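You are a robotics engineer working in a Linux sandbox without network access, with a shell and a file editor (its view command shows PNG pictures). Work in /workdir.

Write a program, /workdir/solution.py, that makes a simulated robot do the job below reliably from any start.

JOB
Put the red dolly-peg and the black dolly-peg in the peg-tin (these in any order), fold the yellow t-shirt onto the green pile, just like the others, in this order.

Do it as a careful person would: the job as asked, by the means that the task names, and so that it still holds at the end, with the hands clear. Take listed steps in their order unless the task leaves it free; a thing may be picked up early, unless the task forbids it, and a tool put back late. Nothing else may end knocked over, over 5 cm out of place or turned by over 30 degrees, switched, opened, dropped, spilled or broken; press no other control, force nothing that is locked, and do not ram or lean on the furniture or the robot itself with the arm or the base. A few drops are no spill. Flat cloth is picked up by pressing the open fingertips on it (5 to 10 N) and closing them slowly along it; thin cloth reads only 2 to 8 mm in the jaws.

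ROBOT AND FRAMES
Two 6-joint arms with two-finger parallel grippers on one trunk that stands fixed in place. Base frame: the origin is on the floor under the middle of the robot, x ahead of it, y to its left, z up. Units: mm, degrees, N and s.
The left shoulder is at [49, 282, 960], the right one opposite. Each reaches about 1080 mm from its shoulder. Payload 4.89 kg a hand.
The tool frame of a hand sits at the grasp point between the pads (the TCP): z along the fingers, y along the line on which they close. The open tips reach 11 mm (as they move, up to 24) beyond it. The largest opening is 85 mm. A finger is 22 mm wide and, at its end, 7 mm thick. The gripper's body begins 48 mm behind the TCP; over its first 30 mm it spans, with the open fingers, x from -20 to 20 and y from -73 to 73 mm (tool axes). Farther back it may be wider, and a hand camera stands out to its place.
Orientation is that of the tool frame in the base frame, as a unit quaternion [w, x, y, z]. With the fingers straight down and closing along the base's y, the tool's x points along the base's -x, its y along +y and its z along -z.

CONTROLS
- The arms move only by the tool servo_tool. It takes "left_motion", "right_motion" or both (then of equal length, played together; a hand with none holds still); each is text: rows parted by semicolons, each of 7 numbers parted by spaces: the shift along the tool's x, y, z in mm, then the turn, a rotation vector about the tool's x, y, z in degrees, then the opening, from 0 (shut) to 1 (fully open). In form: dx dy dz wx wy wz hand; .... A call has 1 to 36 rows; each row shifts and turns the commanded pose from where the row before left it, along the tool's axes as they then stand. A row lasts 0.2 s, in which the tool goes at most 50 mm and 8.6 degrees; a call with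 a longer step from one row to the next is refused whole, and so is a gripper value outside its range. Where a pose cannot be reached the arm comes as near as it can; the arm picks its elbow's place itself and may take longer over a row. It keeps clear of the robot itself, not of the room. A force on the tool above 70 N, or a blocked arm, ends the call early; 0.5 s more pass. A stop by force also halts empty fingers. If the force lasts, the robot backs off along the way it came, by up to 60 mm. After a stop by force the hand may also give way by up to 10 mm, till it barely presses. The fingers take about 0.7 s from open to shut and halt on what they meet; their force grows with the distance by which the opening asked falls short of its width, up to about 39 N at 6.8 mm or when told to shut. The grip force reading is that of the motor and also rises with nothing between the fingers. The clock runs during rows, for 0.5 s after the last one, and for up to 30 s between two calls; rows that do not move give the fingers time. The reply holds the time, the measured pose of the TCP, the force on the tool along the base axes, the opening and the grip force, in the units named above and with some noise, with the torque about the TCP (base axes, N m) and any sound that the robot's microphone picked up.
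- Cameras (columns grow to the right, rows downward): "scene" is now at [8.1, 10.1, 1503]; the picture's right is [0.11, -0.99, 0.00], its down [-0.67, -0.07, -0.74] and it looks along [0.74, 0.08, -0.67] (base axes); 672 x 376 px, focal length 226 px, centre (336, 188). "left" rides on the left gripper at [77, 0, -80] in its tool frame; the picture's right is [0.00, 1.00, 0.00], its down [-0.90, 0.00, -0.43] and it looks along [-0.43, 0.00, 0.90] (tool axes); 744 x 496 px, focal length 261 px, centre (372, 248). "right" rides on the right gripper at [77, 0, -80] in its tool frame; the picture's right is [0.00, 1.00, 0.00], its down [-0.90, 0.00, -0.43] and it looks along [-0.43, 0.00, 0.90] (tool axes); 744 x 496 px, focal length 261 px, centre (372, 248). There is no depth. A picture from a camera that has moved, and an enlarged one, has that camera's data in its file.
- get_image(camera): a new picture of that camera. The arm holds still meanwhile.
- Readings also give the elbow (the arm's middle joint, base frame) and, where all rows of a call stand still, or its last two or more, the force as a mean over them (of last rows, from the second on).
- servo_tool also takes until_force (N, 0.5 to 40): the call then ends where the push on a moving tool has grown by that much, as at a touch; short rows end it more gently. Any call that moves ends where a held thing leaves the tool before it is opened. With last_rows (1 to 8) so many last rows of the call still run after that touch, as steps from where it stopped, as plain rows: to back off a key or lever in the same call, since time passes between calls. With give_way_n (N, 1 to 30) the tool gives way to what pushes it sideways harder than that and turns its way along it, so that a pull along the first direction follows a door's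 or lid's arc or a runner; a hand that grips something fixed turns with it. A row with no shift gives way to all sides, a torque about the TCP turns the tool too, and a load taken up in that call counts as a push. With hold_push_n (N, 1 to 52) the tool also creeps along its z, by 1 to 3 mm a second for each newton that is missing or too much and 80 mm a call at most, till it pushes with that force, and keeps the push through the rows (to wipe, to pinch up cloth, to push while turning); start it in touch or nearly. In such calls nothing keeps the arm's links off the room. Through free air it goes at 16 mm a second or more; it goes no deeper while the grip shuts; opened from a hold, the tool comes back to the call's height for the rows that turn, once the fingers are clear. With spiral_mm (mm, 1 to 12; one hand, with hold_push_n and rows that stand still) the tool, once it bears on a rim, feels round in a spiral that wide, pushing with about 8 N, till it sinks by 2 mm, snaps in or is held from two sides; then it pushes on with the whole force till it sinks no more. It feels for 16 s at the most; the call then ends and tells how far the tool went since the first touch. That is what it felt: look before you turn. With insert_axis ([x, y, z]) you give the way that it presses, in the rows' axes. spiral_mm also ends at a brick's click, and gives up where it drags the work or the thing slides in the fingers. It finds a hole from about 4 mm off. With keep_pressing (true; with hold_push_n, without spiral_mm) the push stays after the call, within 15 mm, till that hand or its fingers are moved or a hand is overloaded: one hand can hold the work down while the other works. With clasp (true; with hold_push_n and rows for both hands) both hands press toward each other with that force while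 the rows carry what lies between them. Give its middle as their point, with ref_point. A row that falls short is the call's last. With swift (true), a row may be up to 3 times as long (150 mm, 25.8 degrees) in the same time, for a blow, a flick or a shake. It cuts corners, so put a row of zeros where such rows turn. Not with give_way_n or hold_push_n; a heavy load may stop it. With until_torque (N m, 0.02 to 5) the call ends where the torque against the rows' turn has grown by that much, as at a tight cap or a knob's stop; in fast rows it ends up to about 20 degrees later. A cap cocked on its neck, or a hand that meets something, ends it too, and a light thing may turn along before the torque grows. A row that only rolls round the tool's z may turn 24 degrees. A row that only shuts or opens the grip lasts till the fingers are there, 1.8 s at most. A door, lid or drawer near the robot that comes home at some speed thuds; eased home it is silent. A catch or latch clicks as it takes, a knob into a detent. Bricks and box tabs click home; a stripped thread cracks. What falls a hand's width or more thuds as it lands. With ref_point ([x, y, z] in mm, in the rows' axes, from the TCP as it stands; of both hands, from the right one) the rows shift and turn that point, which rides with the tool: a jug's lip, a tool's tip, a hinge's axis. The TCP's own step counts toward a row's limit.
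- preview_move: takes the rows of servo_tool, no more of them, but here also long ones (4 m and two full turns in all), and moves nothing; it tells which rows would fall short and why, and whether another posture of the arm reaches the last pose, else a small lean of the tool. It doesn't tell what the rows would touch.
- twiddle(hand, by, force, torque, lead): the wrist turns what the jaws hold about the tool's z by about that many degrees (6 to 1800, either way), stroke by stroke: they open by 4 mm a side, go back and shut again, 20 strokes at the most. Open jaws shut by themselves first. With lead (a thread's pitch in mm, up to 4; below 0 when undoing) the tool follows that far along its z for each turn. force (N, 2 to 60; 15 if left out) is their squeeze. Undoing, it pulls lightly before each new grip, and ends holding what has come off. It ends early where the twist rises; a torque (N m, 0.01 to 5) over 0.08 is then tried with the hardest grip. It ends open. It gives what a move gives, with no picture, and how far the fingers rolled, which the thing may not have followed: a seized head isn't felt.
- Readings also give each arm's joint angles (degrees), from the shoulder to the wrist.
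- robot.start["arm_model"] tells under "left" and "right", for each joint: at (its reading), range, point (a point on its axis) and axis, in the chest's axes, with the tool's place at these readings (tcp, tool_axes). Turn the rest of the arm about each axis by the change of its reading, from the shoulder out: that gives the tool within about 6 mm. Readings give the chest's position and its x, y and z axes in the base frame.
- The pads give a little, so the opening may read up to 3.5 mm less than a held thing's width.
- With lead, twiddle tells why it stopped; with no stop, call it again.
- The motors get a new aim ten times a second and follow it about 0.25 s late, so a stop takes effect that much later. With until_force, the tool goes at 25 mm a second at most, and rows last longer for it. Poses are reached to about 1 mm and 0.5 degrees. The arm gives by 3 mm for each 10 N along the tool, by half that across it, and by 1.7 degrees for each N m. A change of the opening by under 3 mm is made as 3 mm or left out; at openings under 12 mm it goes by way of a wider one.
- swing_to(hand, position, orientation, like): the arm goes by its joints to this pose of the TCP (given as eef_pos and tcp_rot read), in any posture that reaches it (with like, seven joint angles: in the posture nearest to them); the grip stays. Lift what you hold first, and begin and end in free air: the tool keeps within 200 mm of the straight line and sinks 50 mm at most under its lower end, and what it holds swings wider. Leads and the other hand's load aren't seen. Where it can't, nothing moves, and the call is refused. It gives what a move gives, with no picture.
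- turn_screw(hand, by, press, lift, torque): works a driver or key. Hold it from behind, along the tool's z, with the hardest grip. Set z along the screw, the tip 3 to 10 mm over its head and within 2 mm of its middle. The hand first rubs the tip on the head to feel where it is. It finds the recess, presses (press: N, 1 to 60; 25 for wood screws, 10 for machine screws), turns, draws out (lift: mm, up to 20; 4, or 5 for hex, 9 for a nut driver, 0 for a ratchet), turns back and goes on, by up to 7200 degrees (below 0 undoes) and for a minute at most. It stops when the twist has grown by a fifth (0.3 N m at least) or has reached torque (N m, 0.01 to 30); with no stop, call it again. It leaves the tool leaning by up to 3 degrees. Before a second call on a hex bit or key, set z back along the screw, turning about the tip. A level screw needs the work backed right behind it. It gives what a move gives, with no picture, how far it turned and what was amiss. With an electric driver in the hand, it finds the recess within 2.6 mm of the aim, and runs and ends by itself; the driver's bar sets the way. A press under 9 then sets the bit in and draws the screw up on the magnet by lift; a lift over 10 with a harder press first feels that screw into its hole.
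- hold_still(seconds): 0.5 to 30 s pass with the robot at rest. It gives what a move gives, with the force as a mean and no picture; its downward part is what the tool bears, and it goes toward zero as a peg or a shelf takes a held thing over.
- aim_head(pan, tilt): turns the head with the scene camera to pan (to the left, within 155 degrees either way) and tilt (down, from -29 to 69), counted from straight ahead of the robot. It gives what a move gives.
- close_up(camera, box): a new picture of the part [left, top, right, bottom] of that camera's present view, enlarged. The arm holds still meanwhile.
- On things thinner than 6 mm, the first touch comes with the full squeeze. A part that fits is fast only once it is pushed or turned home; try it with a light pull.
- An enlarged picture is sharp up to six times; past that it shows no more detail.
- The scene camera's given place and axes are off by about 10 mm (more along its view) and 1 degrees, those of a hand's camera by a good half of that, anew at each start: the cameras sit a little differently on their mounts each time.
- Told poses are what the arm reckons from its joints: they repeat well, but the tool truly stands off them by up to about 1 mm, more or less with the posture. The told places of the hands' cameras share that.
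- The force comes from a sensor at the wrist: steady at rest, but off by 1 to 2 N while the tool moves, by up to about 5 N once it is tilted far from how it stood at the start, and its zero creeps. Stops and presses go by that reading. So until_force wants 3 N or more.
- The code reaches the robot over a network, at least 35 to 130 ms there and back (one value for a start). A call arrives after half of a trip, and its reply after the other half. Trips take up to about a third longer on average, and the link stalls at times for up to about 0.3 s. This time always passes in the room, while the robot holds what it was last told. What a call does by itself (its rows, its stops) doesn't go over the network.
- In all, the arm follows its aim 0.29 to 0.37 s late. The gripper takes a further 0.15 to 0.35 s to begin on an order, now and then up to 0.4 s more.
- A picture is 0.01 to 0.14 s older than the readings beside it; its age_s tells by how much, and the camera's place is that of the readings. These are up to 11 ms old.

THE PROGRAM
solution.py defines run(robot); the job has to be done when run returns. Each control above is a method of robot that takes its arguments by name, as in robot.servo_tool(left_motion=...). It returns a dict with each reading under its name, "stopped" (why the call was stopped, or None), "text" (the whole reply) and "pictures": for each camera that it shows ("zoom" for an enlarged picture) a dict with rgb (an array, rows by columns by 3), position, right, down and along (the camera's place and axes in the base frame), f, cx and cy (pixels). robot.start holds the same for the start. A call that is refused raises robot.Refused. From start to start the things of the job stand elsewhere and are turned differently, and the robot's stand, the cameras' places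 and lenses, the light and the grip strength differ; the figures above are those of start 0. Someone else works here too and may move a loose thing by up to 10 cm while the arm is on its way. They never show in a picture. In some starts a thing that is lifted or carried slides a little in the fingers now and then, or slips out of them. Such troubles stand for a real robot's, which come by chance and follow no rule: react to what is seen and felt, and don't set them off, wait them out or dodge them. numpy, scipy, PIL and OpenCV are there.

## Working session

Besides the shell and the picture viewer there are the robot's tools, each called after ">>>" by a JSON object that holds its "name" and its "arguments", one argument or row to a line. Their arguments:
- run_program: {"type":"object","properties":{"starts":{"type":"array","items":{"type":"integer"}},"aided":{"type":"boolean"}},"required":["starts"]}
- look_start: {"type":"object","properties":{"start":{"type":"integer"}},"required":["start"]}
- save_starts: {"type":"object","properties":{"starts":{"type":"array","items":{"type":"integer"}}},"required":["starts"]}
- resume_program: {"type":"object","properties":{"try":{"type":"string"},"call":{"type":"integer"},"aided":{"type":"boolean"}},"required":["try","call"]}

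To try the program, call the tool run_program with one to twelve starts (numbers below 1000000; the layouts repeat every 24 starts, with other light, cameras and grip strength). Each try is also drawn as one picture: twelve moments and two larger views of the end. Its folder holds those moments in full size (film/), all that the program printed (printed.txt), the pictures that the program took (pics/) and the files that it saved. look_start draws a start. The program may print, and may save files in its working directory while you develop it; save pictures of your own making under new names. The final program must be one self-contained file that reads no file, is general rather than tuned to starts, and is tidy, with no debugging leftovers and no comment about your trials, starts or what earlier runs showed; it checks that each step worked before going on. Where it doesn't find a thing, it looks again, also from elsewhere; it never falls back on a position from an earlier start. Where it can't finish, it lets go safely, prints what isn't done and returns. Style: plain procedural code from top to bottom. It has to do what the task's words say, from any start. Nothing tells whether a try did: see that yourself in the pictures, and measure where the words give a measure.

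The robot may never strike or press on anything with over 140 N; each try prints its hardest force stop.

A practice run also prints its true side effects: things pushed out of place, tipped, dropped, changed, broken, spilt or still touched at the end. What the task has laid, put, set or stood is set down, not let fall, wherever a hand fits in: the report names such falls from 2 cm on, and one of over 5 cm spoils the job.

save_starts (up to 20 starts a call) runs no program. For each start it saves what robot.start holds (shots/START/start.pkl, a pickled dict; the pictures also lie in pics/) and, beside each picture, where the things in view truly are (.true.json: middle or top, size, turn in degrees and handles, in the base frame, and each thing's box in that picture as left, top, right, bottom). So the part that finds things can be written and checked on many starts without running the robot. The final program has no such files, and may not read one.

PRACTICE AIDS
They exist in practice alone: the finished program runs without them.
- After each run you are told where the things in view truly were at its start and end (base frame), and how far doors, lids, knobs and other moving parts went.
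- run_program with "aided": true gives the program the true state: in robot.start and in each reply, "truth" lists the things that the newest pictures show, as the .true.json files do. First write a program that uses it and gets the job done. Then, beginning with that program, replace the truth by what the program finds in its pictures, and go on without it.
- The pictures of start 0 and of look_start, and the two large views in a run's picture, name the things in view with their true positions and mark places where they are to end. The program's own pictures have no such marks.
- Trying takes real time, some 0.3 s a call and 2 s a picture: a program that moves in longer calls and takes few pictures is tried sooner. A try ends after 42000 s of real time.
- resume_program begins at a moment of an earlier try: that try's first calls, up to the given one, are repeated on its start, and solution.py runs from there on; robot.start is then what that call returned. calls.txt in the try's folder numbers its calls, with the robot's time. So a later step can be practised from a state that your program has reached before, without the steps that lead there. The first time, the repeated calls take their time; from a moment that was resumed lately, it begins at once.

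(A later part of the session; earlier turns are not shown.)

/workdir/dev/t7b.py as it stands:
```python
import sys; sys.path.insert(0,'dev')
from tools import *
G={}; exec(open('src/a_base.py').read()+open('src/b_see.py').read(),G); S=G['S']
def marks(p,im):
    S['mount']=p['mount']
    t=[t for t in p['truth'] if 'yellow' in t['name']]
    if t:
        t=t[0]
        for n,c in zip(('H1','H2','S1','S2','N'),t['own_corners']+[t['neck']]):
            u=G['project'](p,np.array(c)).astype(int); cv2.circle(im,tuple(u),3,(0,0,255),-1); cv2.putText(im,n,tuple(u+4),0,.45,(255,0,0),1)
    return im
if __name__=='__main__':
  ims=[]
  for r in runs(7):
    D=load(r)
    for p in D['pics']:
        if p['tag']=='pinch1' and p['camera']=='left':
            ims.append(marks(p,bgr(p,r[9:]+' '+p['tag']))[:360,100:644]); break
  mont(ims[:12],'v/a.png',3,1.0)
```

```bash
cd /workdir && cat dev/cloth.py dev/world.py dev/l3.py dev/tools.py dev/t8*.py
```

```text
"""A rough position-based model of the shirt (mm, s; z = 0 is the table top)."""
import numpy as np, cv2
from scipy.spatial import Delaunay, cKDTree
from jit import Jit
HALF = [(145, 0), (145, 280), (197, 248), (252, 327), (145, 400), (50, 432), (25, 419)]
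def outline(half=HALF):
    h = np.array(half, float); return np.vstack([h, (h * (-1, 1))[::-1]])
def mesh(step, seed=0):
    O = outline(); pts = []
    for a, b in zip(O, np.roll(O, -1, 0)):
        n = max(1, round(np.linalg.norm(b - a) / step)); pts += [a + (b - a) * k / n for k in range(n)]
    Of = O.astype(np.float32); rng = np.random.default_rng(seed)
    n = round(290 / step); su = 290 / n
    for u in (np.arange(-20, 40) * su - 145):
        for v in np.arange(0, 440, 280 / round(280 / step)):
            if cv2.pointPolygonTest(Of, (u, v), True) > .55 * step: pts.append(np.array([u, v]) + rng.normal(size=2) * .02)
    U = np.array(pts); T = Delaunay(U).simplices
    ar = lambda T: np.abs(np.linalg.det(U[T[:, 1:]] - U[T[:, :1]])) / 2
    T = T[ar(T) > 10]; T = T[[cv2.pointPolygonTest(Of, tuple(U[t].mean(0)), True) > 0 for t in T]]
    return U, T.astype(np.int64), ar(T)
def find_pairs():
    I[4] += 1
    for k in range(I[1]):
        n = PR[k, 0] * NT + PR[k, 1]; SG[n] = PS[k]; ST[n] = I[4]
    for k in range(I[3]):
        n = QR[k, 0] * NE + QR[k, 1]; EG[n] = QS[k]; ET[n] = I[4]
    n = 0
    for t in range(NT):
        a = X[T[t, 0]]; b = X[T[t, 1]]; c = X[T[t, 2]]
        m = (a + b + c) / 3.0; r = TR[t] + MARGIN; r = r * r
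        q = cross(b - a, c - a); q = q / sqrt(dot(q, q) + 1e-9)
        for i in range(N):
            d = X[i] - m
            if dot(d, d) < r:
                h = dot(d, q)
                if abs(h) < MARGIN and n < 39999:
                    e = U[i] - TC[t]
                    if i != T[t, 0] and i != T[t, 1] and i != T[t, 2]:
                        e = X[i] - a; f = cross(b - a, c - a); qq = 1.0 / (dot(f, f) + 1e-9); u = dot(cross(e, c - a), f) * qq; v = dot(cross(b - a, e), f) * qq
                        if min(min(u, v), 1.0 - u - v) > -0.4:
                            PR[n, 0] = i; PR[n, 1] = t; PS[n] = h / (abs(h) + 1e-12); j = i * NT + t
                            if ST[j] == I[4]:
                                PS[n] = SG[j]
                            if FREE[i] + FREE[T[t, 0]] * FREE[T[t, 1]] * FREE[T[t, 2]] != 2:
                                n += 1
    I[1] = n
    n = 0
    for k in range(NE):
        EM[k] = (X[E[k, 0]] + X[E[k, 1]]) * 0.5
    for k in range(NE):
        m = EM[k]; a = X[E[k, 0]]; b = X[E[k, 1]] - a; r = EL[k] * 0.5 + MARGIN * 0.5
        for j in range(k):
            d = EM[j] - m; h = r + EL[j] * 0.5
            if dot(d, d) < h * h:
                e = EC[j] - EC[k]
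                if E[j, 0] != E[k, 0] and E[j, 0] != E[k, 1] and E[j, 1] != E[k, 0] and E[j, 1] != E[k, 1]:
                    c = X[E[j, 0]]; f = X[E[j, 1]] - c; q = cross(b, f); qq = dot(q, q)
                    if qq > 500.0:
                        d = c - a; h = dot(d, q) / sqrt(qq)
                        if abs(h) < MARGIN * 0.7 and n < 39999:
                            u = dot(cross(d, f), q) / qq; v = dot(cross(d, b), q) / qq
                            if u > -0.2 and u < 1.2 and v > -0.2 and v < 1.2:
                                QR[n, 0] = k; QR[n, 1] = j; QS[n] = h / (abs(h) + 1e-12); i = k * NE + j
                                if ET[i] == I[4]:
                                    QS[n] = EG[i]
                                if FREE[E[k, 0]] * FREE[E[k, 1]] * FREE[E[j, 0]] * FREE[E[j, 1]] != 1:
                                    n += 1
    I[3] = n
def step():
    for s in range(I[0]):
        for i in range(N):
            F[i] = GRAV
        for k in range(NB):
            i = B[k, 0]; j = B[k, 1]; l = B[k, 2]; n = B[k, 3]
            c = (X[i] + V[i] * P[5]) * K[k, 0] + (X[j] + V[j] * P[5]) * K[k, 1] + (X[l] + V[l] * P[5]) * K[k, 2] + (X[n] + V[n] * P[5]) * K[k, 3]
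            c = c * P[0]
            F[i] -= c * K[k, 0]; F[j] -= c * K[k, 1]; F[l] -= c * K[k, 2]; F[n] -= c * K[k, 3]
        for i in range(N):
            X0[i] = X[i]; X[i] += (V[i] * P[1] + F[i] * DT) * DT
        for k in range(NE):
            i = E[k, 0]; j = E[k, 1]; d = X[j] - X[i]; h = 1.0 - EL[k] / sqrt(dot(d, d) + 1e-9)
            if h < 0.0:
                h = h * P[4]
            d = d * (h * EK[k] * 0.5); X[i] += d; X[j] -= d
        for k in range(I[1]):
            i = PR[k, 0]; t = PR[k, 1]; j = T[t, 0]; l = T[t, 1]; n = T[t, 2]
            a = X[j]; b = X[l] - a; c = X[n] - a; d = X[i] - a; q = cross(b, c); qq = 1.0 / (dot(q, q) + 1e-9)
            u = dot(cross(d, c), q) * qq; v = dot(cross(b, d), q) * qq; w = 1.0 - u - v
            q = q * sqrt(qq); h = dot(d, q)
            if min(min(u, v), w) < -0.06:
                PS[k] = h / (abs(h) + 1e-12)
                continue
            h = THICK - h * PS[k]
            if h > 0.0:
                q = q * PS[k]; qq = 1.0 / (1.0 + u * u + v * v + w * w)
                d = X[i] - X0[i] - (X[j] - X0[j]) * w - (X[l] - X0[l]) * u - (X[n] - X0[n]) * v
                g = max(h * ALPHA - dot(d, q) * min(h * 0.3, 1.0), 0.0); d = d - q * dot(d, q); d = d * min(1.0, P[3] * g / sqrt(dot(d, d) + 1e-18))
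                c = q * (max(h - g - SLOP, 0.0) * PUSH * qq); d = (q * g - d) * qq + c
                X[i] += d; X[j] -= d * w; X[l] -= d * u; X[n] -= d * v
                X0[i] += c; X0[j] -= c * w; X0[l] -= c * u; X0[n] -= c * v
        for k in range(I[3]):
            i = E[QR[k, 0], 0]; j = E[QR[k, 0], 1]; l = E[QR[k, 1], 0]; n = E[QR[k, 1], 1]
            a = X[i]; b = X[j] - a; c = X[l]; f = X[n] - c; d = c - a; q = cross(b, f); qq = 1.0 / (dot(q, q) + 1e-9)
            u = dot(cross(d, f), q) * qq; v = dot(cross(d, b), q) * qq; q = q * sqrt(qq); h = dot(d, q)
            if min(min(u, v), min(1.0 - u, 1.0 - v)) < -0.03 or qq > 0.002:
                QS[k] = h / (abs(h) + 1e-12)
                continue
            h = THICK * 0.85 - h * QS[k]
            if h > 0.0:
                q = q * QS[k]; qq = 0.5 / (1.0 + u * u + v * v - u - v)
                d = (X[l] - X0[l]) * (1.0 - v) + (X[n] - X0[n]) * v - (X[i] - X0[i]) * (1.0 - u) - (X[j] - X0[j]) * u
                g = max(h * ALPHA - dot(d, q) * min(h * 0.3, 1.0), 0.0); d = d - q * dot(d, q); d = d * min(1.0, P[3] * g / sqrt(dot(d, d) + 1e-18))
                c = q * (max(h - g - SLOP, 0.0) * PUSH * qq); d = (q * g - d) * qq + c
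                X[l] += d * (1.0 - v); X[n] += d * v; X[i] -= d * (1.0 - u); X[j] -= d * u
                X0[l] += c * (1.0 - v); X0[n] += c * v; X0[i] -= c * (1.0 - u); X0[j] -= c * u
        for k in range(I[2]):
            GX[k] += GV[k]; t = GT[k]; i = T[t, 0]; j = T[t, 1]; l = T[t, 2]
            d = (GX[k] - X[i] * GB[k, 0] - X[j] * GB[k, 1] - X[l] * GB[k, 2]) / dot(GB[k], GB[k])
            X[i] += d * GB[k, 0]; X[j] += d * GB[k, 1]; X[l] += d * GB[k, 2]; GF[k] += d
        for i in range(N):
            a = X[i]; h = 1.0 - a.z; q = UPV
            if a.x < P[6]:
                if P[6] - a.x > 1.0:
                    h = -1.0
            if h > 3.0:
                h = a.x - P[6] + 1.0; q = BACK
            d = a - BOX[0]; u = dot(d, BOX[1]); v = dot(d, BOX[2])
            b = max(abs(u) - P[7], 0.0) * (u / (abs(u) + 1e-9)) * BOX[1] + max(abs(v) - P[8], 0.0) * (v / (abs(v) + 1e-9)) * BOX[2] + max(d.z, 0.0) * UPV
            w = sqrt(dot(b, b) + 1e-12); mu = P[2]
            if 9.0 - w > h and 9.0 - w > 0.0:
                h = 9.0 - w; q = b / w; mu = P[3]
            if h > 0.0:
                d = a - X0[i]; d = d - q * dot(d, q)
                a = a + q * h - d * min(1.0, mu * h / sqrt(dot(d, d) + 1e-18)); X[i] = a
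            V[i] = (a - X0[i]) / DT
class Cloth:
    def __init__(s, spacing=20.0, bend=9.0, mu_table=0.6, mu_self=0.4, damp=2.0, soft=0.3, shear=0.1, dt=0.0008, untangle=True):
        U, T, area = mesh(spacing); s.U, s.T, s.dt, s.untangle = U, T, dt, untangle; N = len(U); pad = lambda a: np.ascontiguousarray(np.c_[a, np.zeros((len(a), 4 - a.shape[1]))])
        edges = {}
        for t in T:
            for k in range(3): edges.setdefault(tuple(sorted((t[k], t[k - 1]))), []).append(t[k - 2])
        E = np.array(list(edges), np.int64); E = np.ascontiguousarray(E[np.random.default_rng(0).permutation(len(E))]); B = []; K = []
        cot = lambda a, b: a @ b / abs(a[0] * b[1] - a[1] * b[0])
        for (i, j), o in edges.items():
            if len(o) == 2:
                e = U[j] - U[i]; c = [cot(e, U[o[0]] - U[i]), cot(e, U[o[1]] - U[i]), cot(-e, U[o[0]] - U[j]), cot(-e, U[o[1]] - U[j])]
                A = sum(abs(e[0] * (U[k] - U[i])[1] - e[1] * (U[k] - U[i])[0]) / 2 for k in o)
                B.append((i, j, *o)); K.append(np.array([c[2] + c[3], c[0] + c[1], -c[0] - c[2], -c[1] - c[3]]) / np.sqrt(A))
        z = lambda *n: np.zeros(n); zi = lambda *n: np.zeros(n, np.int64); s.area = area.sum()
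        s.e = e = dict(N=N, NT=len(T), NE=len(E), NB=len(B), U=pad(U), T=np.ascontiguousarray(T), E=E, B=np.array(B, np.int64), K=np.array(K), X=pad(np.c_[U, np.ones(N)]), X0=z(N, 4), V=z(N, 4), F=z(N, 4),
                 EL=np.linalg.norm(U[E[:, 0]] - U[E[:, 1]], axis=1), EC=pad(U[E].mean(1)), EM=z(len(E), 4), TC=pad(U[T].mean(1)), TR=np.linalg.norm(U[T] - U[T].mean(1, keepdims=True), axis=2).max(1),
                 SG=z(N * len(T)), ST=zi(N * len(T)), EG=z(len(E) ** 2), ET=zi(len(E) ** 2), FREE=zi(N), PR=zi(40000, 2), PS=z(40000), QR=zi(40000, 2), QS=z(40000), I=zi(8), GX=z(200, 4), GV=z(200, 4), GB=z(200, 4), GF=z(200, 4), GT=zi(200), BOX=z(3, 4),
                 P=np.array([bend ** 3 * 9810 / (s.area / N), 1 - damp * dt, mu_table, mu_self, soft, 0.01, -1e4, 98.0, 80.0]), NEAR2=float((0.9 * spacing) ** 2),
                 ALPHA=0.02, SLOP=1.7, PUSH=0.5, EK=np.where(np.abs(U[E[:, 0]] - U[E[:, 1]]).min(1) > 0.8 * spacing, shear, 1.0), MARGIN=8.0, THICK=3.0, DT=dt, GRAV=[0, 0, -9810.0, 0], UPV=[0, 0, 1.0, 0], BACK=[-1.0, 0, 0, 0])
        e['BOX'][:] = [[5000, 0, 33, 0], [1, 0, 0, 0], [0, 1, 0, 0]]
        s.X = e['X'][:, :3]; s.V = e['V'][:, :3]; s.pairs = Jit(find_pairs, e); s.step = Jit(step, e)
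    def run(s, seconds, targets=None):
        """Advance; the held points go straight to the targets. Returns the mean force (N) on each, for a 55 g shirt."""
        e = s.e; chunks = max(1, round(seconds / (10 * s.dt))); e['I'][0] = 10; n = e['I'][2]; e['GF'][:] = 0
        if n: e['GV'][:n, :3] = (targets - e['GX'][:n, :3]) / (10 * chunks)
        for _ in range(chunks):
            s.pairs(); s.step()
            if s.untangle and e['I'][4] % 25 == 0: s.crossings(True)
        return -e['GF'][:n, :3] / (10 * chunks) / s.dt ** 2 * 0.055 / len(s.U) / 1000
    def hold(s, tris, bary):
        e = s.e; n = e['I'][2] = len(tris)
        if n: e['GT'][:n] = tris; e['GB'][:n, :3] = bary; e['GX'][:n, :3] = s.at(tris, bary)
    def at(s, tris, bary): return (s.X[s.T[tris]] * np.asarray(bary)[..., None]).sum(1)
    def bary(s, P, q):
        a, b, c = (P[s.T[:, k]] for k in range(3)); cr = lambda a, b: a[:, 0] * b[:, 1] - a[:, 1] * b[:, 0]
        d = cr(b - a, c - a) + 1e-9; u = cr(q - a, c - a) / d; v = cr(b - a, q - a) / d
        return np.stack([1 - u - v, u, v], 1)
    def material(s, uv):
        w = s.bary(s.U, np.asarray(uv, float)); t = w.min(1).argmax(); return t, w[t]
    def where(s, uv):
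        t, w = s.material(uv); return s.at([t], [w])[0]
    def crossings(s, free=False):
        e = s.e; E = e['E']; X = s.X; a = X[s.T[:, 0]]; b = X[s.T[:, 1]] - a; c = X[s.T[:, 2]] - a; n = np.cross(b, c); p = X[E[:, 0]]; d = X[E[:, 1]] - p
        o = cKDTree(p + d / 2).sparse_distance_matrix(cKDTree(a + (b + c) / 3), 26, output_type='ndarray'); k, t = o['i'], o['j']
        ok = ~(E[k][:, :, None] == s.T[t][:, None]).any((1, 2)); k, t = k[ok], t[ok]; dt = lambda a, b: (a * b).sum(1)
        f = dt(a[t] - p[k], n[t]) / (dt(d[k], n[t]) + 1e-12); q = p[k] + d[k] * f[:, None] - a[t]; u = dt(np.cross(q, c[t]), n[t]) / dt(n[t], n[t]); v = dt(np.cross(b[t], q), n[t]) / dt(n[t], n[t])
        hit = (f > 0) & (f < 1) & (u > 0) & (v > 0) & (u + v < 1)
        if free:
            m = np.zeros(len(X), bool); m[E[k[hit]]] = True; m[s.T[t[hit]]] = True; m[s.T[m[s.T].sum(1) >= 2]] = True; e['FREE'][:] = m
        return int(hit.sum())
"""A stand-in robot round the rough cloth model."""
import sys; sys.path[:0] = ['/workdir/dev', '/workdir']
import numpy as np, cv2, pickle, os
from scipy.spatial.transform import Rotation as R
from cloth import Cloth
from jit import Jit
from mont import mont
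cv2.setNumThreads(1)
Z0 = np.array([0, 0, 740.0])
def raster():
    for t in range(I[0]):
        a = A[t, 0]; y = BF[t, 1]
        for r in range(BX[t, 1], BX[t, 3]):
            x = BF[t, 0]
            for c in range(BX[t, 0], BX[t, 2]):
                w = CX[t] * x + CY[t] * y + C0[t]
                if min(min(w.x, w.y), w.z) > -1e-9:
                    d = dot(w, A[t]); k = r * I[1] + c
                    if d > ZB[k]:
                        ZB[k] = d; ID[k] = t; BW[k] = w * A[t] / d
                x += 1.0
            y += 1.0
RE = dict(I=np.zeros(4, np.int64), BX=np.zeros((4000, 4), np.int64), ID=np.zeros(744 * 496, np.int64), ZB=np.zeros(744 * 496), BW=np.zeros((744 * 496, 4)), **{k: np.zeros((4000, 4)) for k in ('A', 'BF', 'CX', 'CY', 'C0')})
RASTER = Jit(raster, RE)
def rasterise(pix, invz, T, W, H):
    ok = np.nonzero((invz[T] > 0).all(1))[0]; P = pix[T[ok]]; n = len(ok)
    M = np.concatenate([P, np.ones((n, 3, 1))], 2); M[:, 0, 0] += 1e-7; M[:, 1, 1] += 1e-7; Mi = np.linalg.inv(M)
    lo = np.clip(np.ceil(P.min(1)), 0, (W, H)); hi = np.clip(np.floor(P.max(1)) + 1, 0, (W, H))
    RE['BX'][:n] = np.c_[lo, hi]; RE['BF'][:n, :2] = lo; RE['A'][:n, :3] = invz[T[ok]]
    for k, name in enumerate(('CX', 'CY', 'C0')): RE[name][:n, :3] = Mi[:, k]
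    RE['I'][:2] = n, W; RE['ID'][:] = n; RE['ZB'][:] = 0; RASTER()
    return np.append(ok, -1)[RE['ID'][:W * H]].reshape(H, W), RE['BW'][:W * H, :3].reshape(H, W, 3), RE['ZB'][:W * H].reshape(H, W)
def tube(a, b, r, n=8, r2=None):
    d = (b - a) / np.linalg.norm(b - a); u = np.cross(d, [.3, .5, .81]); u /= np.linalg.norm(u); v = np.cross(d, u)
    ring = np.array([u * np.cos(t) + v * np.sin(t) for t in np.arange(n) * 2 * np.pi / n])
    return np.vstack([a + r * ring, b + (r2 or r) * ring, a, b]), np.array([t for k in range(n) for j in [(k + 1) % n] for t in ((k, j, n + k), (j, n + j, n + k), (k, j, 2 * n), (n + k, n + j, 2 * n + 1))])
BOXT = np.array([(0,1,3),(0,3,2),(4,5,7),(4,7,6),(0,1,5),(0,5,4),(2,3,7),(2,7,6),(0,2,6),(0,6,4),(1,3,7),(1,7,5)])
def box(p, m, lo, hi): return p + np.array([(x, y, z) for x in (lo[0], hi[0]) for y in (lo[1], hi[1]) for z in (lo[2], hi[2])]) @ m.T, BOXT
def capsules(h, p, m):
    sg = 1.0 if h == 'left' else -1.0; base = np.array([60, 420 * sg, 960.]); z = m[:, 2]; w = p - 242 * z; d = w - base
    a = np.arctan2(d[1], d[0]) + sg * np.arcsin(134 / max(np.hypot(*d[:2]), 135)); u = np.array([np.cos(a), np.sin(a), 0]); n = np.array([-u[1], u[0], 0])
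< truncated lines 227-252 >
..., lies_open=round(s.cover(), 2))]
    def cover(s):
        im = np.zeros((800, 1200), np.uint8)
        for t in ((s.c.X[s.c.T][..., :2] - (400, -1100))[..., ::-1] / 2 * 16).astype(np.int32): cv2.fillConvexPoly(im, t, 1, 8, 4)
        return (im.sum() * 4 - 0.5 * 4 * (cv2.morphologyEx(im, cv2.MORPH_GRADIENT, np.ones((2, 2))).sum())) / s.c.area
    def reply(s, stopped=None):
        r = dict(stopped=stopped, text='', clock=s.t)
        for h, (p, m, w) in s.pose.items():
            q = R.from_matrix(m).as_quat(); f = s.force[h].round(1).tolist()
            r.update({h + '_eef_pos': p.round(1).tolist(), h + '_tcp_rot': [q[3], *q[:3]], h + '_grip_width': max(w, min(2.0 * len(s.held[h][0]) / 2, 9) if s.held[h] else 0), h + '_force': f, h + '_mean force': f, h + '_finger_force': 0})
        return r
    def grab(s, h, w0):
        p, m, _ = s.pose[h]; c = s.c; T, B, L = [], [], []; tip = p + 22 * m[:, 2] - Z0; pitch = abs(m[2, 0])
        def column(x, y):
            q = tip + m[:, 0] * x + m[:, 1] * y; w = c.bary(c.X[:, :2], q[:2]); t = np.nonzero(w.min(1) >= 0)[0]; z = c.at(t, w[t])[:, 2] if len(t) else np.zeros(0)
            keep = (z > tip[2] - 11 * pitch - 9) & (z < tip[2] + 75); o = np.argsort(-z[keep]); return t[keep][o], w[t][keep][o]
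        for x in (-7, 7):
            used = []
            for y in (0, -w0 / 4, w0 / 4, -w0 / 2, w0 / 2):
                for t, w in zip(*column(x, y)):
                    uv = w @ c.U[c.T[t]]
                    if all(np.linalg.norm(uv - u) > w0 * .55 + 6 for u in used): used.append(uv); T.append(t); B.append(w)
        if T:
            now = c.at(T, B); goal = now.copy(); order = np.argsort(np.argsort(now[:, 2])) // 2
            goal[:, 2] += 1.0
            s.held[h] = [T, B, (goal + Z0 - p) @ m, (now + Z0 - p) @ m, 0.0]
        s.sync()
    def sync(s):
        H = [v for v in s.held.values() if v]; s.c.hold(sum([v[0] for v in H], []), sum([v[1] for v in H], []))
    def advance(s, dt):
        s.t += dt; H = {h: v for h, v in s.held.items() if v}
        if not H and np.percentile(np.abs(s.c.V), 99) < 6 and s.t > getattr(s, 'awake', 0): return
        if H: s.awake = s.t + .6
        elif s.t > getattr(s, 'awake', 0) + 1.5: s.c.V[:] = 0; return
        s.active += dt; tg = []
        for h, v in H.items():
            v[4] = min(1, v[4] + dt / .45); p, m, _ = s.pose[h]; tg.append(p - Z0 + (v[3] + v[4] * (v[2] - v[3])) @ m.T)
        tg = np.concatenate(tg) if tg else None
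        if H: tg[:, 2] = np.maximum(tg[:, 2], 1.0)
        F = s.c.run(dt, tg); k = 0; s.force = {h: np.zeros(3) for h in s.pose}
        for h, v in H.items(): s.force[h] = F[k:k + len(v[0])].sum(0); k += len(v[0])
    def hold_still(s, seconds): s.advance(seconds + .5); return s.reply()
    def aim_head(s, pan, tilt): s.head = (pan, tilt); return s.reply()
    def servo_tool(s, **kw):
        f = 3 if kw.get('swift') else 1; G = s.G
        rows = {h: np.array([[float(v) for v in r.split()] for r in kw[h + '_motion'].split(';')]) for h in s.pose if h + '_motion' in kw}; n = len(list(rows.values())[0]); assert n <= 36
        stopped = None; f0 = {h: s.force[h].copy() for h in s.pose}; s.advance(.15)
        for k in range(n):
            a = {h: list(s.pose[h]) for h in rows}; dt = .2
            for h in rows:
                r = rows[h][k]; assert np.linalg.norm(r[:3]) <= 50 * f and np.linalg.norm(r[3:6]) <= 8.6 * f, r
                if 'until_force' in kw: dt = max(dt, np.linalg.norm(r[:3]) / 25)
                if r[6] * 85 < a[h][2] - 2 and not s.held[h]:
                    s.wide = getattr(s, 'wide', {}); s.wide.setdefault(h, a[h][2])
                    if r[6] * 85 < 14 and a[h][2] >= 14: s.grab(h, s.wide[h])
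                else: getattr(s, 'wide', {}).pop(h, None)
                if r[6] * 85 > 15 and s.held[h] or s.held[h] and s.rng.random() < s.slip: s.held[h] = None; s.sync(); stopped = None if r[6] * 85 > 15 else 'the held thing left the tool'
            parts = int(np.ceil(dt / .1))
            for j in range(1, parts + 1):
                for h in rows:
                    r = rows[h][k]; p, m, w = a[h]; s.pose[h] = [p + m @ r[:3] * j / parts, m @ R.from_rotvec(r[3:6] * j / parts, degrees=True).as_matrix(), r[6] * 85]
                    if 'until_force' in kw and (f0[h] - s.force[h]) @ (m @ r[:3]) / (np.linalg.norm(r[:3]) + 1e-9) > kw['until_force'] * .4: stopped = 'the force changed'
                s.advance(dt / parts)
                if stopped: break
            for h in rows:
                p, m, w = s.pose[h]; left = G['reach_left'](h, p, m)
                if left < -3: s.warn.append(('reach', h, G['LOG']['tag'], int(left)))
                if np.linalg.norm(s.force[h]) > 12: s.warn.append(('pull', h, G['LOG']['tag'], int(np.linalg.norm(s.force[h]))))
                pts = p + G['hand_shape'](w) @ m.T
                if pts[:, 2].min() < 736: s.warn.append(('table', h, G['LOG']['tag'], int(pts[:, 2].min())))
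                loc = np.abs((pts - [*s.pile[:2], 740]) @ s.pm)
                if (loc < (105, 88, 38)).all(1).any(): s.warn.append(('pile', h, G['LOG']['tag'], 0))
            g = gap(*[capsules(h, *s.pose[h][:2]) for h in s.pose])
            if g < 15: s.warn.append(('arms', '', G['LOG']['tag'], int(g)))
            if stopped: break
        s.advance(.5); return s.reply(stopped)
    def camera(s, name):
        if name == 'scene':
            a, t = np.radians(s.head); al = np.array([np.cos(a) * np.cos(t), np.sin(a) * np.cos(t), -np.sin(t)]); r = np.array([np.sin(a), -np.cos(a), 0])
            return dict(position=np.array([8., 10, 1503]), right=r, down=np.cross(al, r), along=al, f=226.0, cx=336.0, cy=188.0), 672, 376
        p, m, _ = s.pose[name]
        return dict(position=p + m @ [77, 0, -80], right=m[:, 1], down=m @ [-.902, 0, -.432], along=m @ [-.432, 0, .902], f=261.0, cx=372.0, cy=248.0), 744, 496
    def render(s, cam, W, H, name='', arms=True, faces=False):
        c = s.c; parts = [(c.X + Z0, c.T), box(np.array([*s.pile[:2], 740]), s.pm, (-107, -88, 0), (107, 88, 41)), box(np.array([*s.pile[:2], 740]), s.pm, (-85, -35, 0), (-20, 35, 41.5))]
        for h, (p, m, w) in s.pose.items():
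            if not arms: break
            parts += [box(p, m, (-11, sg * w / 2, -45), (11, sg * (w / 2 + 8), s.G['tip_reach'](w))) for sg in (-1, 1)]
            parts += [tube(*cp) for k, cp in enumerate(capsules(h, p, m)[:8]) if h != name or k == 6]
        off = np.cumsum([0] + [len(p[0]) for p in parts]); X = np.concatenate([p[0] for p in parts]); T = np.concatenate([p[1] + o for p, o in zip(parts, off)]); who = np.repeat(np.arange(len(parts)), [len(p[1]) for p in parts])
        A = np.stack([cam['right'], cam['down'], cam['along']], 1); L = (X - cam['position']) @ A; invz = np.where(L[:, 2] > 10, 1 / np.maximum(L[:, 2], 1), 0)
        ids, bw, zb = rasterise(cam['f'] * L[:, :2] * invz[:, None] + (cam['cx'] - .5, cam['cy'] - .5), invz, T, W, H)
        u, v = np.meshgrid((np.arange(W, dtype='f4') + .5 - cam['cx']) / cam['f'], (np.arange(H, dtype='f4') + .5 - cam['cy']) / cam['f']); ray = [A[k, 0] * u + A[k, 1] * v + A[k, 2] for k in range(3)]
        d = (740 - cam['position'][2]) / np.minimum(ray[2], -1e-6); x = cam['position'][0] + d * ray[0]; y = cam['position'][1] + d * ray[1]
        table = (x > 590) & (x < 1400) & (y > s.edges[1]) & (y < s.edges[2]); im = np.where(table[..., None], np.uint8([165, 155, 140]), np.uint8([95, 88, 82]))
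        on = (ids >= 0) & ~(table & (zb * d < .999)); t = ids[on]; n = np.cross(X[T[:, 1]] - X[T[:, 0]], X[T[:, 2]] - X[T[:, 0]]); n /= np.linalg.norm(n, axis=1)[:, None] + 1e-9
        col = np.array([(165, 128, 40), (75, 110, 60), (90, 55, 100)] + [(45, 45, 45)] * len(parts), float)[who][t]
        front = (((cam['position'] - X[T[:, 0]]) * n).sum(1) > 0)[t]; cl = who[t] == 0; uv = (c.U[c.T[t[cl]]] * bw[on][cl][..., None]).sum(1)
        cc = col[cl]; pr = front[cl] & (uv[:, 1] < 305) & (np.abs(uv[:, 0]) < (uv[:, 1] - 232) * .55); cc[pr] = (100, 55, 95)
        if faces: cc[~front[cl]] = (190, 110, 50); cc[(uv[:, 1] > 395) & (np.abs(uv[:, 0]) < 55)] *= .6; cc[uv[:, 1] < 12] *= .75
        col[cl] = cc; im[on] = np.clip(col * (.6 + .45 * np.abs(n @ [.3, .25, .92]))[t][:, None], 0, 255)
        return dict(cam, rgb=im)
    def get_image(s, camera):
        return dict(pictures={camera: s.render(*s.camera(camera), camera)}, truth=s.truth())
    def close_up(s, camera, box):
        cam, W, H = s.camera(camera); k = min(W / (box[2] - box[0]), H / (box[3] - box[1]))
        cam.update(f=cam['f'] * k, cx=(cam['cx'] - (box[0] + box[2]) / 2) * k + W / 2, cy=(cam['cy'] - (box[1] + box[3]) / 2) * k + H / 2)
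        return dict(pictures=dict(zoom=s.render(cam, W, H, camera)), truth=s.truth())
    def snap(s, label='', size=200, span=700.0, centre=None):
        m = (s.c.X.max(0) + s.c.X.min(0)) / 2 if centre is None else centre; high = s.c.X[:, 2].max() > 160
        cam = dict(position=m + Z0 + [-5000, 0, 0], right=[0, -1., 0], down=[0, 0, -1.], along=[1., 0, 0]) if high else dict(position=np.array([m[0], m[1], 5740.]), right=[0, -1., 0], down=[-1., 0, 0], along=[0, 0, -1.])
        im = np.ascontiguousarray(s.render(dict(cam, f=5000 * size / span, cx=size / 2, cy=size / 2), size, size, arms=False, faces=True)['rgb'][..., ::-1])
        for h in s.pose:
            if s.held[h]:
                d = s.pose[h][0] + 20 * s.pose[h][1][:, 2] - cam['position']; cv2.circle(im, tuple((np.array([d @ cam['right'], d @ cam['down']]) * size / span + size / 2).astype(int)), 3, (0, 0, 0), -1)
        cv2.putText(im, label, (2, 11), 0, .38, (255, 255, 255), 1); s.film.append(im); return im
def start(src, seed, **kw):
    open('/tmp/src.py', 'w').write(src); G = {}; exec(compile(src, '/tmp/src.py', 'exec'), G); w = World(G, seed, **kw); G['begin'](w); S = G['S']
    S.update(edges=w.edges, pile=np.array([*w.pile, 202, 170, 40.]), tin=np.array([1070, w.pile[1], 90, 165, 96, 40.]), white={c: np.array([165, 155, 140.]) for c in ('scene', 'left', 'right')})
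    S['whole']['scene'] = dict(w.get_image('scene')['pictures']['scene'], camera='scene'); return G, w
def source(*extra):
    import glob; return ''.join(open(f).read() for f in sorted(glob.glob('/workdir/src/*.py')) + ['/workdir/dev/dbg.py'] + ['/workdir/dev/%s.py' % e for e in extra])
def sheet(films, out='v/a.png', cols=None):
    cols = cols or max(map(len, films)); z = np.zeros_like(films[0][0]); mont([im for f in films for im in (f + [z] * cols)[:cols]], out, cols)
def pmap(f, items):
    import multiprocessing as mp
    with mp.get_context('fork').Pool(2) as p: return p.map(f, items, 1)
from world import *
import time,sys
def one(seed):
    G,w=start(source('e6'),seed); w.heap(); w.snap('heap')
    G['S']['robot']=r=G['_wrap_robot'](w)
    t0=G['tag']; h0=G['lay_out']; d0=G['dev_look']
    def lay_out(*a): w.snap('hang %d %d'%(a[0],a[1])); return h0(*a)
    def dev_look(m): w.snap(G['LOG']['tag']); return d0(m)
    G.update(lay_out=lay_out,dev_look=dev_look); t=time.time()
    try: G['unfold'](seed)
    except Exception: import traceback; print(traceback.format_exc().replace('solution.py','')[-300:])
    print(seed,round(time.time()-t),round(w.active),w.c.crossings(),sorted(set(x[:3] for x in w.warn)))
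    open('/tmp/log%d.txt'%seed,'w').write('\n'.join(G['LOG']['lines']))
    return w.film
sheet(pmap(one,[1,4,5,7,8,9]))
import pickle,numpy as np,cv2,sys,glob,os
sys.path.insert(0,'/workdir')
from mont import mont
def load(d):
    D=pickle.load(open(f'/workdir/runs/{d}/pics.pkl','rb'))
    for p in D['pics']: p['rgb']=np.ascontiguousarray(cv2.imdecode(p['png'],1)[...,::-1])
    return D
def bgr(p,label=None):
    im=np.ascontiguousarray((p['rgb'] if isinstance(p,dict) else p)[...,::-1])
    if label is None and isinstance(p,dict): label='%d %s'%(p['n'],p['tag'])
    if label: cv2.putText(im,label,(4,22),0,.7,(0,0,0),4);cv2.putText(im,label,(4,22),0,.7,(255,255,255),1)
    return im
def runs(n):
    return sorted([os.path.basename(d) for d in glob.glob('/workdir/runs/%03d_*'%n)],key=lambda s:int(s.split('start')[1].split('_')[0]))
from t7b import *
ims=[]
N=int(sys.argv[1]); sel=sys.argv[2:]
for r in runs(N):
    if sel and r.split('start')[1] not in sel: continue
    D=load(r); row=[]
    ps=[p for p in D['pics'] if p['tag'] and p['camera']=='scene']
    for k,p in enumerate(ps):
        if p['tag'].startswith('hold') and k+1<len(ps) and ps[k+1]['tag']==p['tag']: continue
        if p['tag']=='heap': continue
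        im=marks(p,bgr(p,r[9:]+' '+p['tag']))
        row.append(cv2.resize(im[:,60:612],(400,272),interpolation=cv2.INTER_AREA))
    row=row[:5] if len(row)<=5 else row[-5:]
    ims+=row+[np.zeros_like(row[0])]*(5-len(row))
mont(ims,'v/a.png',5)
import sys; sys.path.insert(0,'dev')
from tools import *
G={}; exec(''.join(open(f).read() for f in sorted(glob.glob('src/*.py'))),G); S=G['S']
def setup(p,r=None):
    S.update(mount=p['mount'],white=p['white'],table=740.0)
    if r:
        l=[l for l in open(f'runs/{r}/log.txt') if 'edges' in l][0]
        import re; v=[np.array(eval(x)) for x in re.findall(r'\[[^\]]*\]',l)[:3]]; S.update(edges=tuple(v[0]),tin=v[1],pile=v[2])
def top(p,low,high,z=743.,step=1.0,truth=True):
    cells=G['grid'](low,high,step); im=np.clip(G['from_above'](p,p['rgb'],cells,z)*150/S['white'][p['camera']],0,255).astype(np.uint8)[::-1,::-1,::-1].copy()
    t=[t for t in p['truth'] or [] if 'yellow' in t['name']]
    if t and truth:
        for c in t[0]['own_corners']+[t[0]['neck']]: cv2.circle(im,(int((high[1]-c[1])/step),int((high[0]-c[0])/step)),3,(0,0,255),-1)
    return im
if __name__=='__main__':
    ims=[]
    for r in ('008_start3','008_start5','008_start13'):
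        D=load(r); ps=[p for p in D['pics'] if p['camera']!='scene'][-2:]
        for p in ps: setup(p); ims.append(top(p,(580,-270),(1100,290)))
        p=[p for p in D['pics'] if p['tag'].startswith('hold') and p['camera']=='left'][-1]; ims.append(bgr(p)[:,92:652])
    mont(ims,'v/a.png',3)
from t8b import *
import time
def states(N):
    for r in runs(N):
        D=load(r); P=D['pics']
        for a,b in zip(P,P[1:]):
            if a['camera']=='left' and b['camera']=='right' and a['tag'] and not a['tag'].startswith('hold'): yield r,a,b
if __name__=='__main__':
  ims=[]
  for r,a,b in states(8):
    if not a['tag'].startswith('laid') or r[9:] in('19','20') and a['tag']=='laid1': continue
    setup(a,r); m=G['footprint']([a,b]); cells=G['table_cells'](); c=cells[m].mean(0)
    low,high=(570,c[1]-290),(1090,c[1]+290); i=(cells[:,0,0]>=low[0])&(cells[:,0,0]<high[0]); j=(cells[0,:,1]>=low[1])&(cells[0,:,1]<high[1])
    cc=cells[i][:,j]; mm=m[i][:,j]; t=time.time(); h=G['heights']([a,b],cc,mm); t=time.time()-t
    im=top(a,low,high,step=2.0); hm=cv2.applyColorMap(np.clip(h*6+10,0,255).astype(np.uint8),cv2.COLORMAP_TURBO); hm[~mm]=0
    cv2.putText(im,r[9:]+a['tag'],(3,12),0,.45,(0,0,0)); ims+=[im,hm[::-1,::-1]]
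  print(t,len(ims)); mont(ims[:36],'v/a.png',6)
```

```bash
cd /workdir && ls runs runs/* | head -80; ls runs/008* | head; python3 dev/t8.py 2>&1 | head -5
```

```text
runs:
003_start0
004_start0
004_start24
005_start0
005_start1
005_start10
005_start12
005_start13
005_start18
005_start20
005_start21
005_start23
005_start3
005_start5
005_start9
006_start0
006_start1
006_start12
006_start13
006_start19
006_start20
006_start21
006_start22
006_start23
006_start3
006_start5
006_start9
007_start0
007_start1
007_start12
007_start13
007_start19
007_start20
007_start21
007_start22
007_start23
007_start3
007_start5
007_start9
008_start0
008_start1
008_start12
008_start13
008_start19
008_start20
008_start3
008_start5

runs/003_start0:
calls.txt
film
film.png
pics
printed.txt
solution.py

runs/004_start0:
calls.txt
film
film.png
pics
printed.txt
solution.py

runs/004_start24:
calls.txt
film
film.png
pics
printed.txt
solution.py

runs/005_start0:
calls.txt
film
film.png
log.txt
pics
pics.pkl
runs/008_start0:
calls.txt
film
film.png
log.txt
pics
pics.pkl
printed.txt
solution.py

Traceback (most recent call last):
  File "/workdir/dev/t8.py", line 3, in <module>
    N=int(sys.argv[1]); sel=sys.argv[2:]
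          ~~~~~~~~^^^
IndexError: list index out of range
```

```bash
cd /workdir && sed -n 38,70p dev/world.py; python3 dev/t8c.py
```

```text
def box(p, m, lo, hi): return p + np.array([(x, y, z) for x in (lo[0], hi[0]) for y in (lo[1], hi[1]) for z in (lo[2], hi[2])]) @ m.T, BOXT
def capsules(h, p, m):
    sg = 1.0 if h == 'left' else -1.0; base = np.array([60, 420 * sg, 960.]); z = m[:, 2]; w = p - 242 * z; d = w - base
    a = np.arctan2(d[1], d[0]) + sg * np.arcsin(134 / max(np.hypot(*d[:2]), 135)); u = np.array([np.cos(a), np.sin(a), 0]); n = np.array([-u[1], u[0], 0])
    link = np.cross(z, n); link /= np.linalg.norm(link); end = w - 100 * link; r = (end - base) @ u; hh = end[2] - 960; D = min(np.hypot(r, hh), 816.9)
    e = np.arctan2(hh, r) + np.arccos((425 ** 2 + D * D - 392 ** 2) / (2 * 425 * D)); elbow = base + 425 * (u * np.cos(e) + np.array([0, 0, np.sin(e)])); w1 = base + r * u + [0, 0, hh]
    return [(p - 90 * z, w, 40), (w, end, 42), (end, w1, 42), (w1, elbow, 42), (elbow - sg * 138 * n, base - sg * 138 * n, 58), (elbow, elbow - sg * 138 * n, 60),
            (p + m @ [0, -50, -70], p + m @ [0, 50, -70], 24), (p + m @ [77, 0, -80], p + m @ [40, 0, -130], 17), (p + 12 * z, p - 50 * z, 16)]
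def gap(A, B):
    t = np.linspace(0, 1, 9)[:, None]; f = lambda C: (np.concatenate([a + t * (b - a) for a, b, r in C]), np.repeat([c[2] for c in C], 9))
    (p, r), (q, s) = f(A), f(B); return (np.linalg.norm(p[:, None] - q, axis=2) - r[:, None] - s).min()
class World:
    class Refused(Exception): pass
    def __init__(s, G, seed=0, pile=None, **kw):
        s.G = G; s.rng = rng = np.random.default_rng(seed); s.c = Cloth(**{**dict(bend=16.0), **kw}); s.t = 0; s.active = 0; s.warn = []; s.film = []; s.slip = 0
        py = rng.uniform(-600, -190); s.pile = np.array(pile if pile is not None else [rng.uniform(760, 850), py, rng.uniform(-30, 30)])
        right = max(s.pile[1] - rng.uniform(290, 430), -1005); s.edges = (590.0, right, right + 1400); a = np.radians(s.pile[2])
        s.pm = np.array([[np.cos(a), -np.sin(a), 0], [np.sin(a), np.cos(a), 0], [0, 0, 1]])
        s.c.e['BOX'][:, :3] = [[*s.pile[:2], 33], s.pm[:, 0], s.pm[:, 1]]; s.c.e['P'][6] = 590
        s.pose = {h: [np.array([540, y, 1130.]), np.diag([-1., 1, -1]), 85.0] for h, y in (('left', 610), ('right', -610))}
        s.held = {'left': None, 'right': None}; s.force = {h: np.zeros(3) for h in s.pose}; s.head = (4.0, 37.0); s.start = s.reply()
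    def lay(s, x, y, deg, face_up=False):
        c = s.c; a = np.radians(deg); u = c.U[:, 0] * (1 if face_up else -1); v = c.U[:, 1] - 215
        c.X[:] = np.c_[x + v * np.cos(a) + u * np.sin(a), y + v * np.sin(a) - u * np.cos(a), 1 + 0 * u]; c.V[:] = 0
    def heap(s):
        c, rng = s.c, s.rng; x, y = rng.uniform(780, 880), s.pile[1] + rng.uniform(620, 760); s.lay(900, y, rng.uniform(0, 360), rng.random() < .3)
        t, w = c.material((rng.uniform(-110, 110), rng.uniform(130, 380))); c.hold([t], [w]); top = np.array([[x, y, 400.]]); c.run(1.3, top); c.run(.8, top)
        c.run(1.0, top + [*rng.normal(size=2) * 40, -290]); c.hold([], []); c.run(1.2); c.X[:, :2] += (x, y) - c.X[:, :2].mean(0); c.run(.3); c.V[:] = 0
    def truth(s):
        c = s.c; return [dict(name='yellow harvest t-shirt', centre=c.X.mean(0) + Z0, own_corners=[c.where(u) + Z0 for u in ((140, 5), (-140, 5), (-243, 326), (243, 326))], neck=c.where((0, 415)) + Z0, lies_open=round(s.cover(), 2))]
    def cover(s):
        im = np.zeros((800, 1200), np.uint8)
        for t in ((s.c.X[s.c.T][..., :2] - (400, -1100))[..., ::-1] / 2 * 16).astype(np.int32): cv2.fillConvexPoly(im, t, 1, 8, 4)
0.28473663330078125 38
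```

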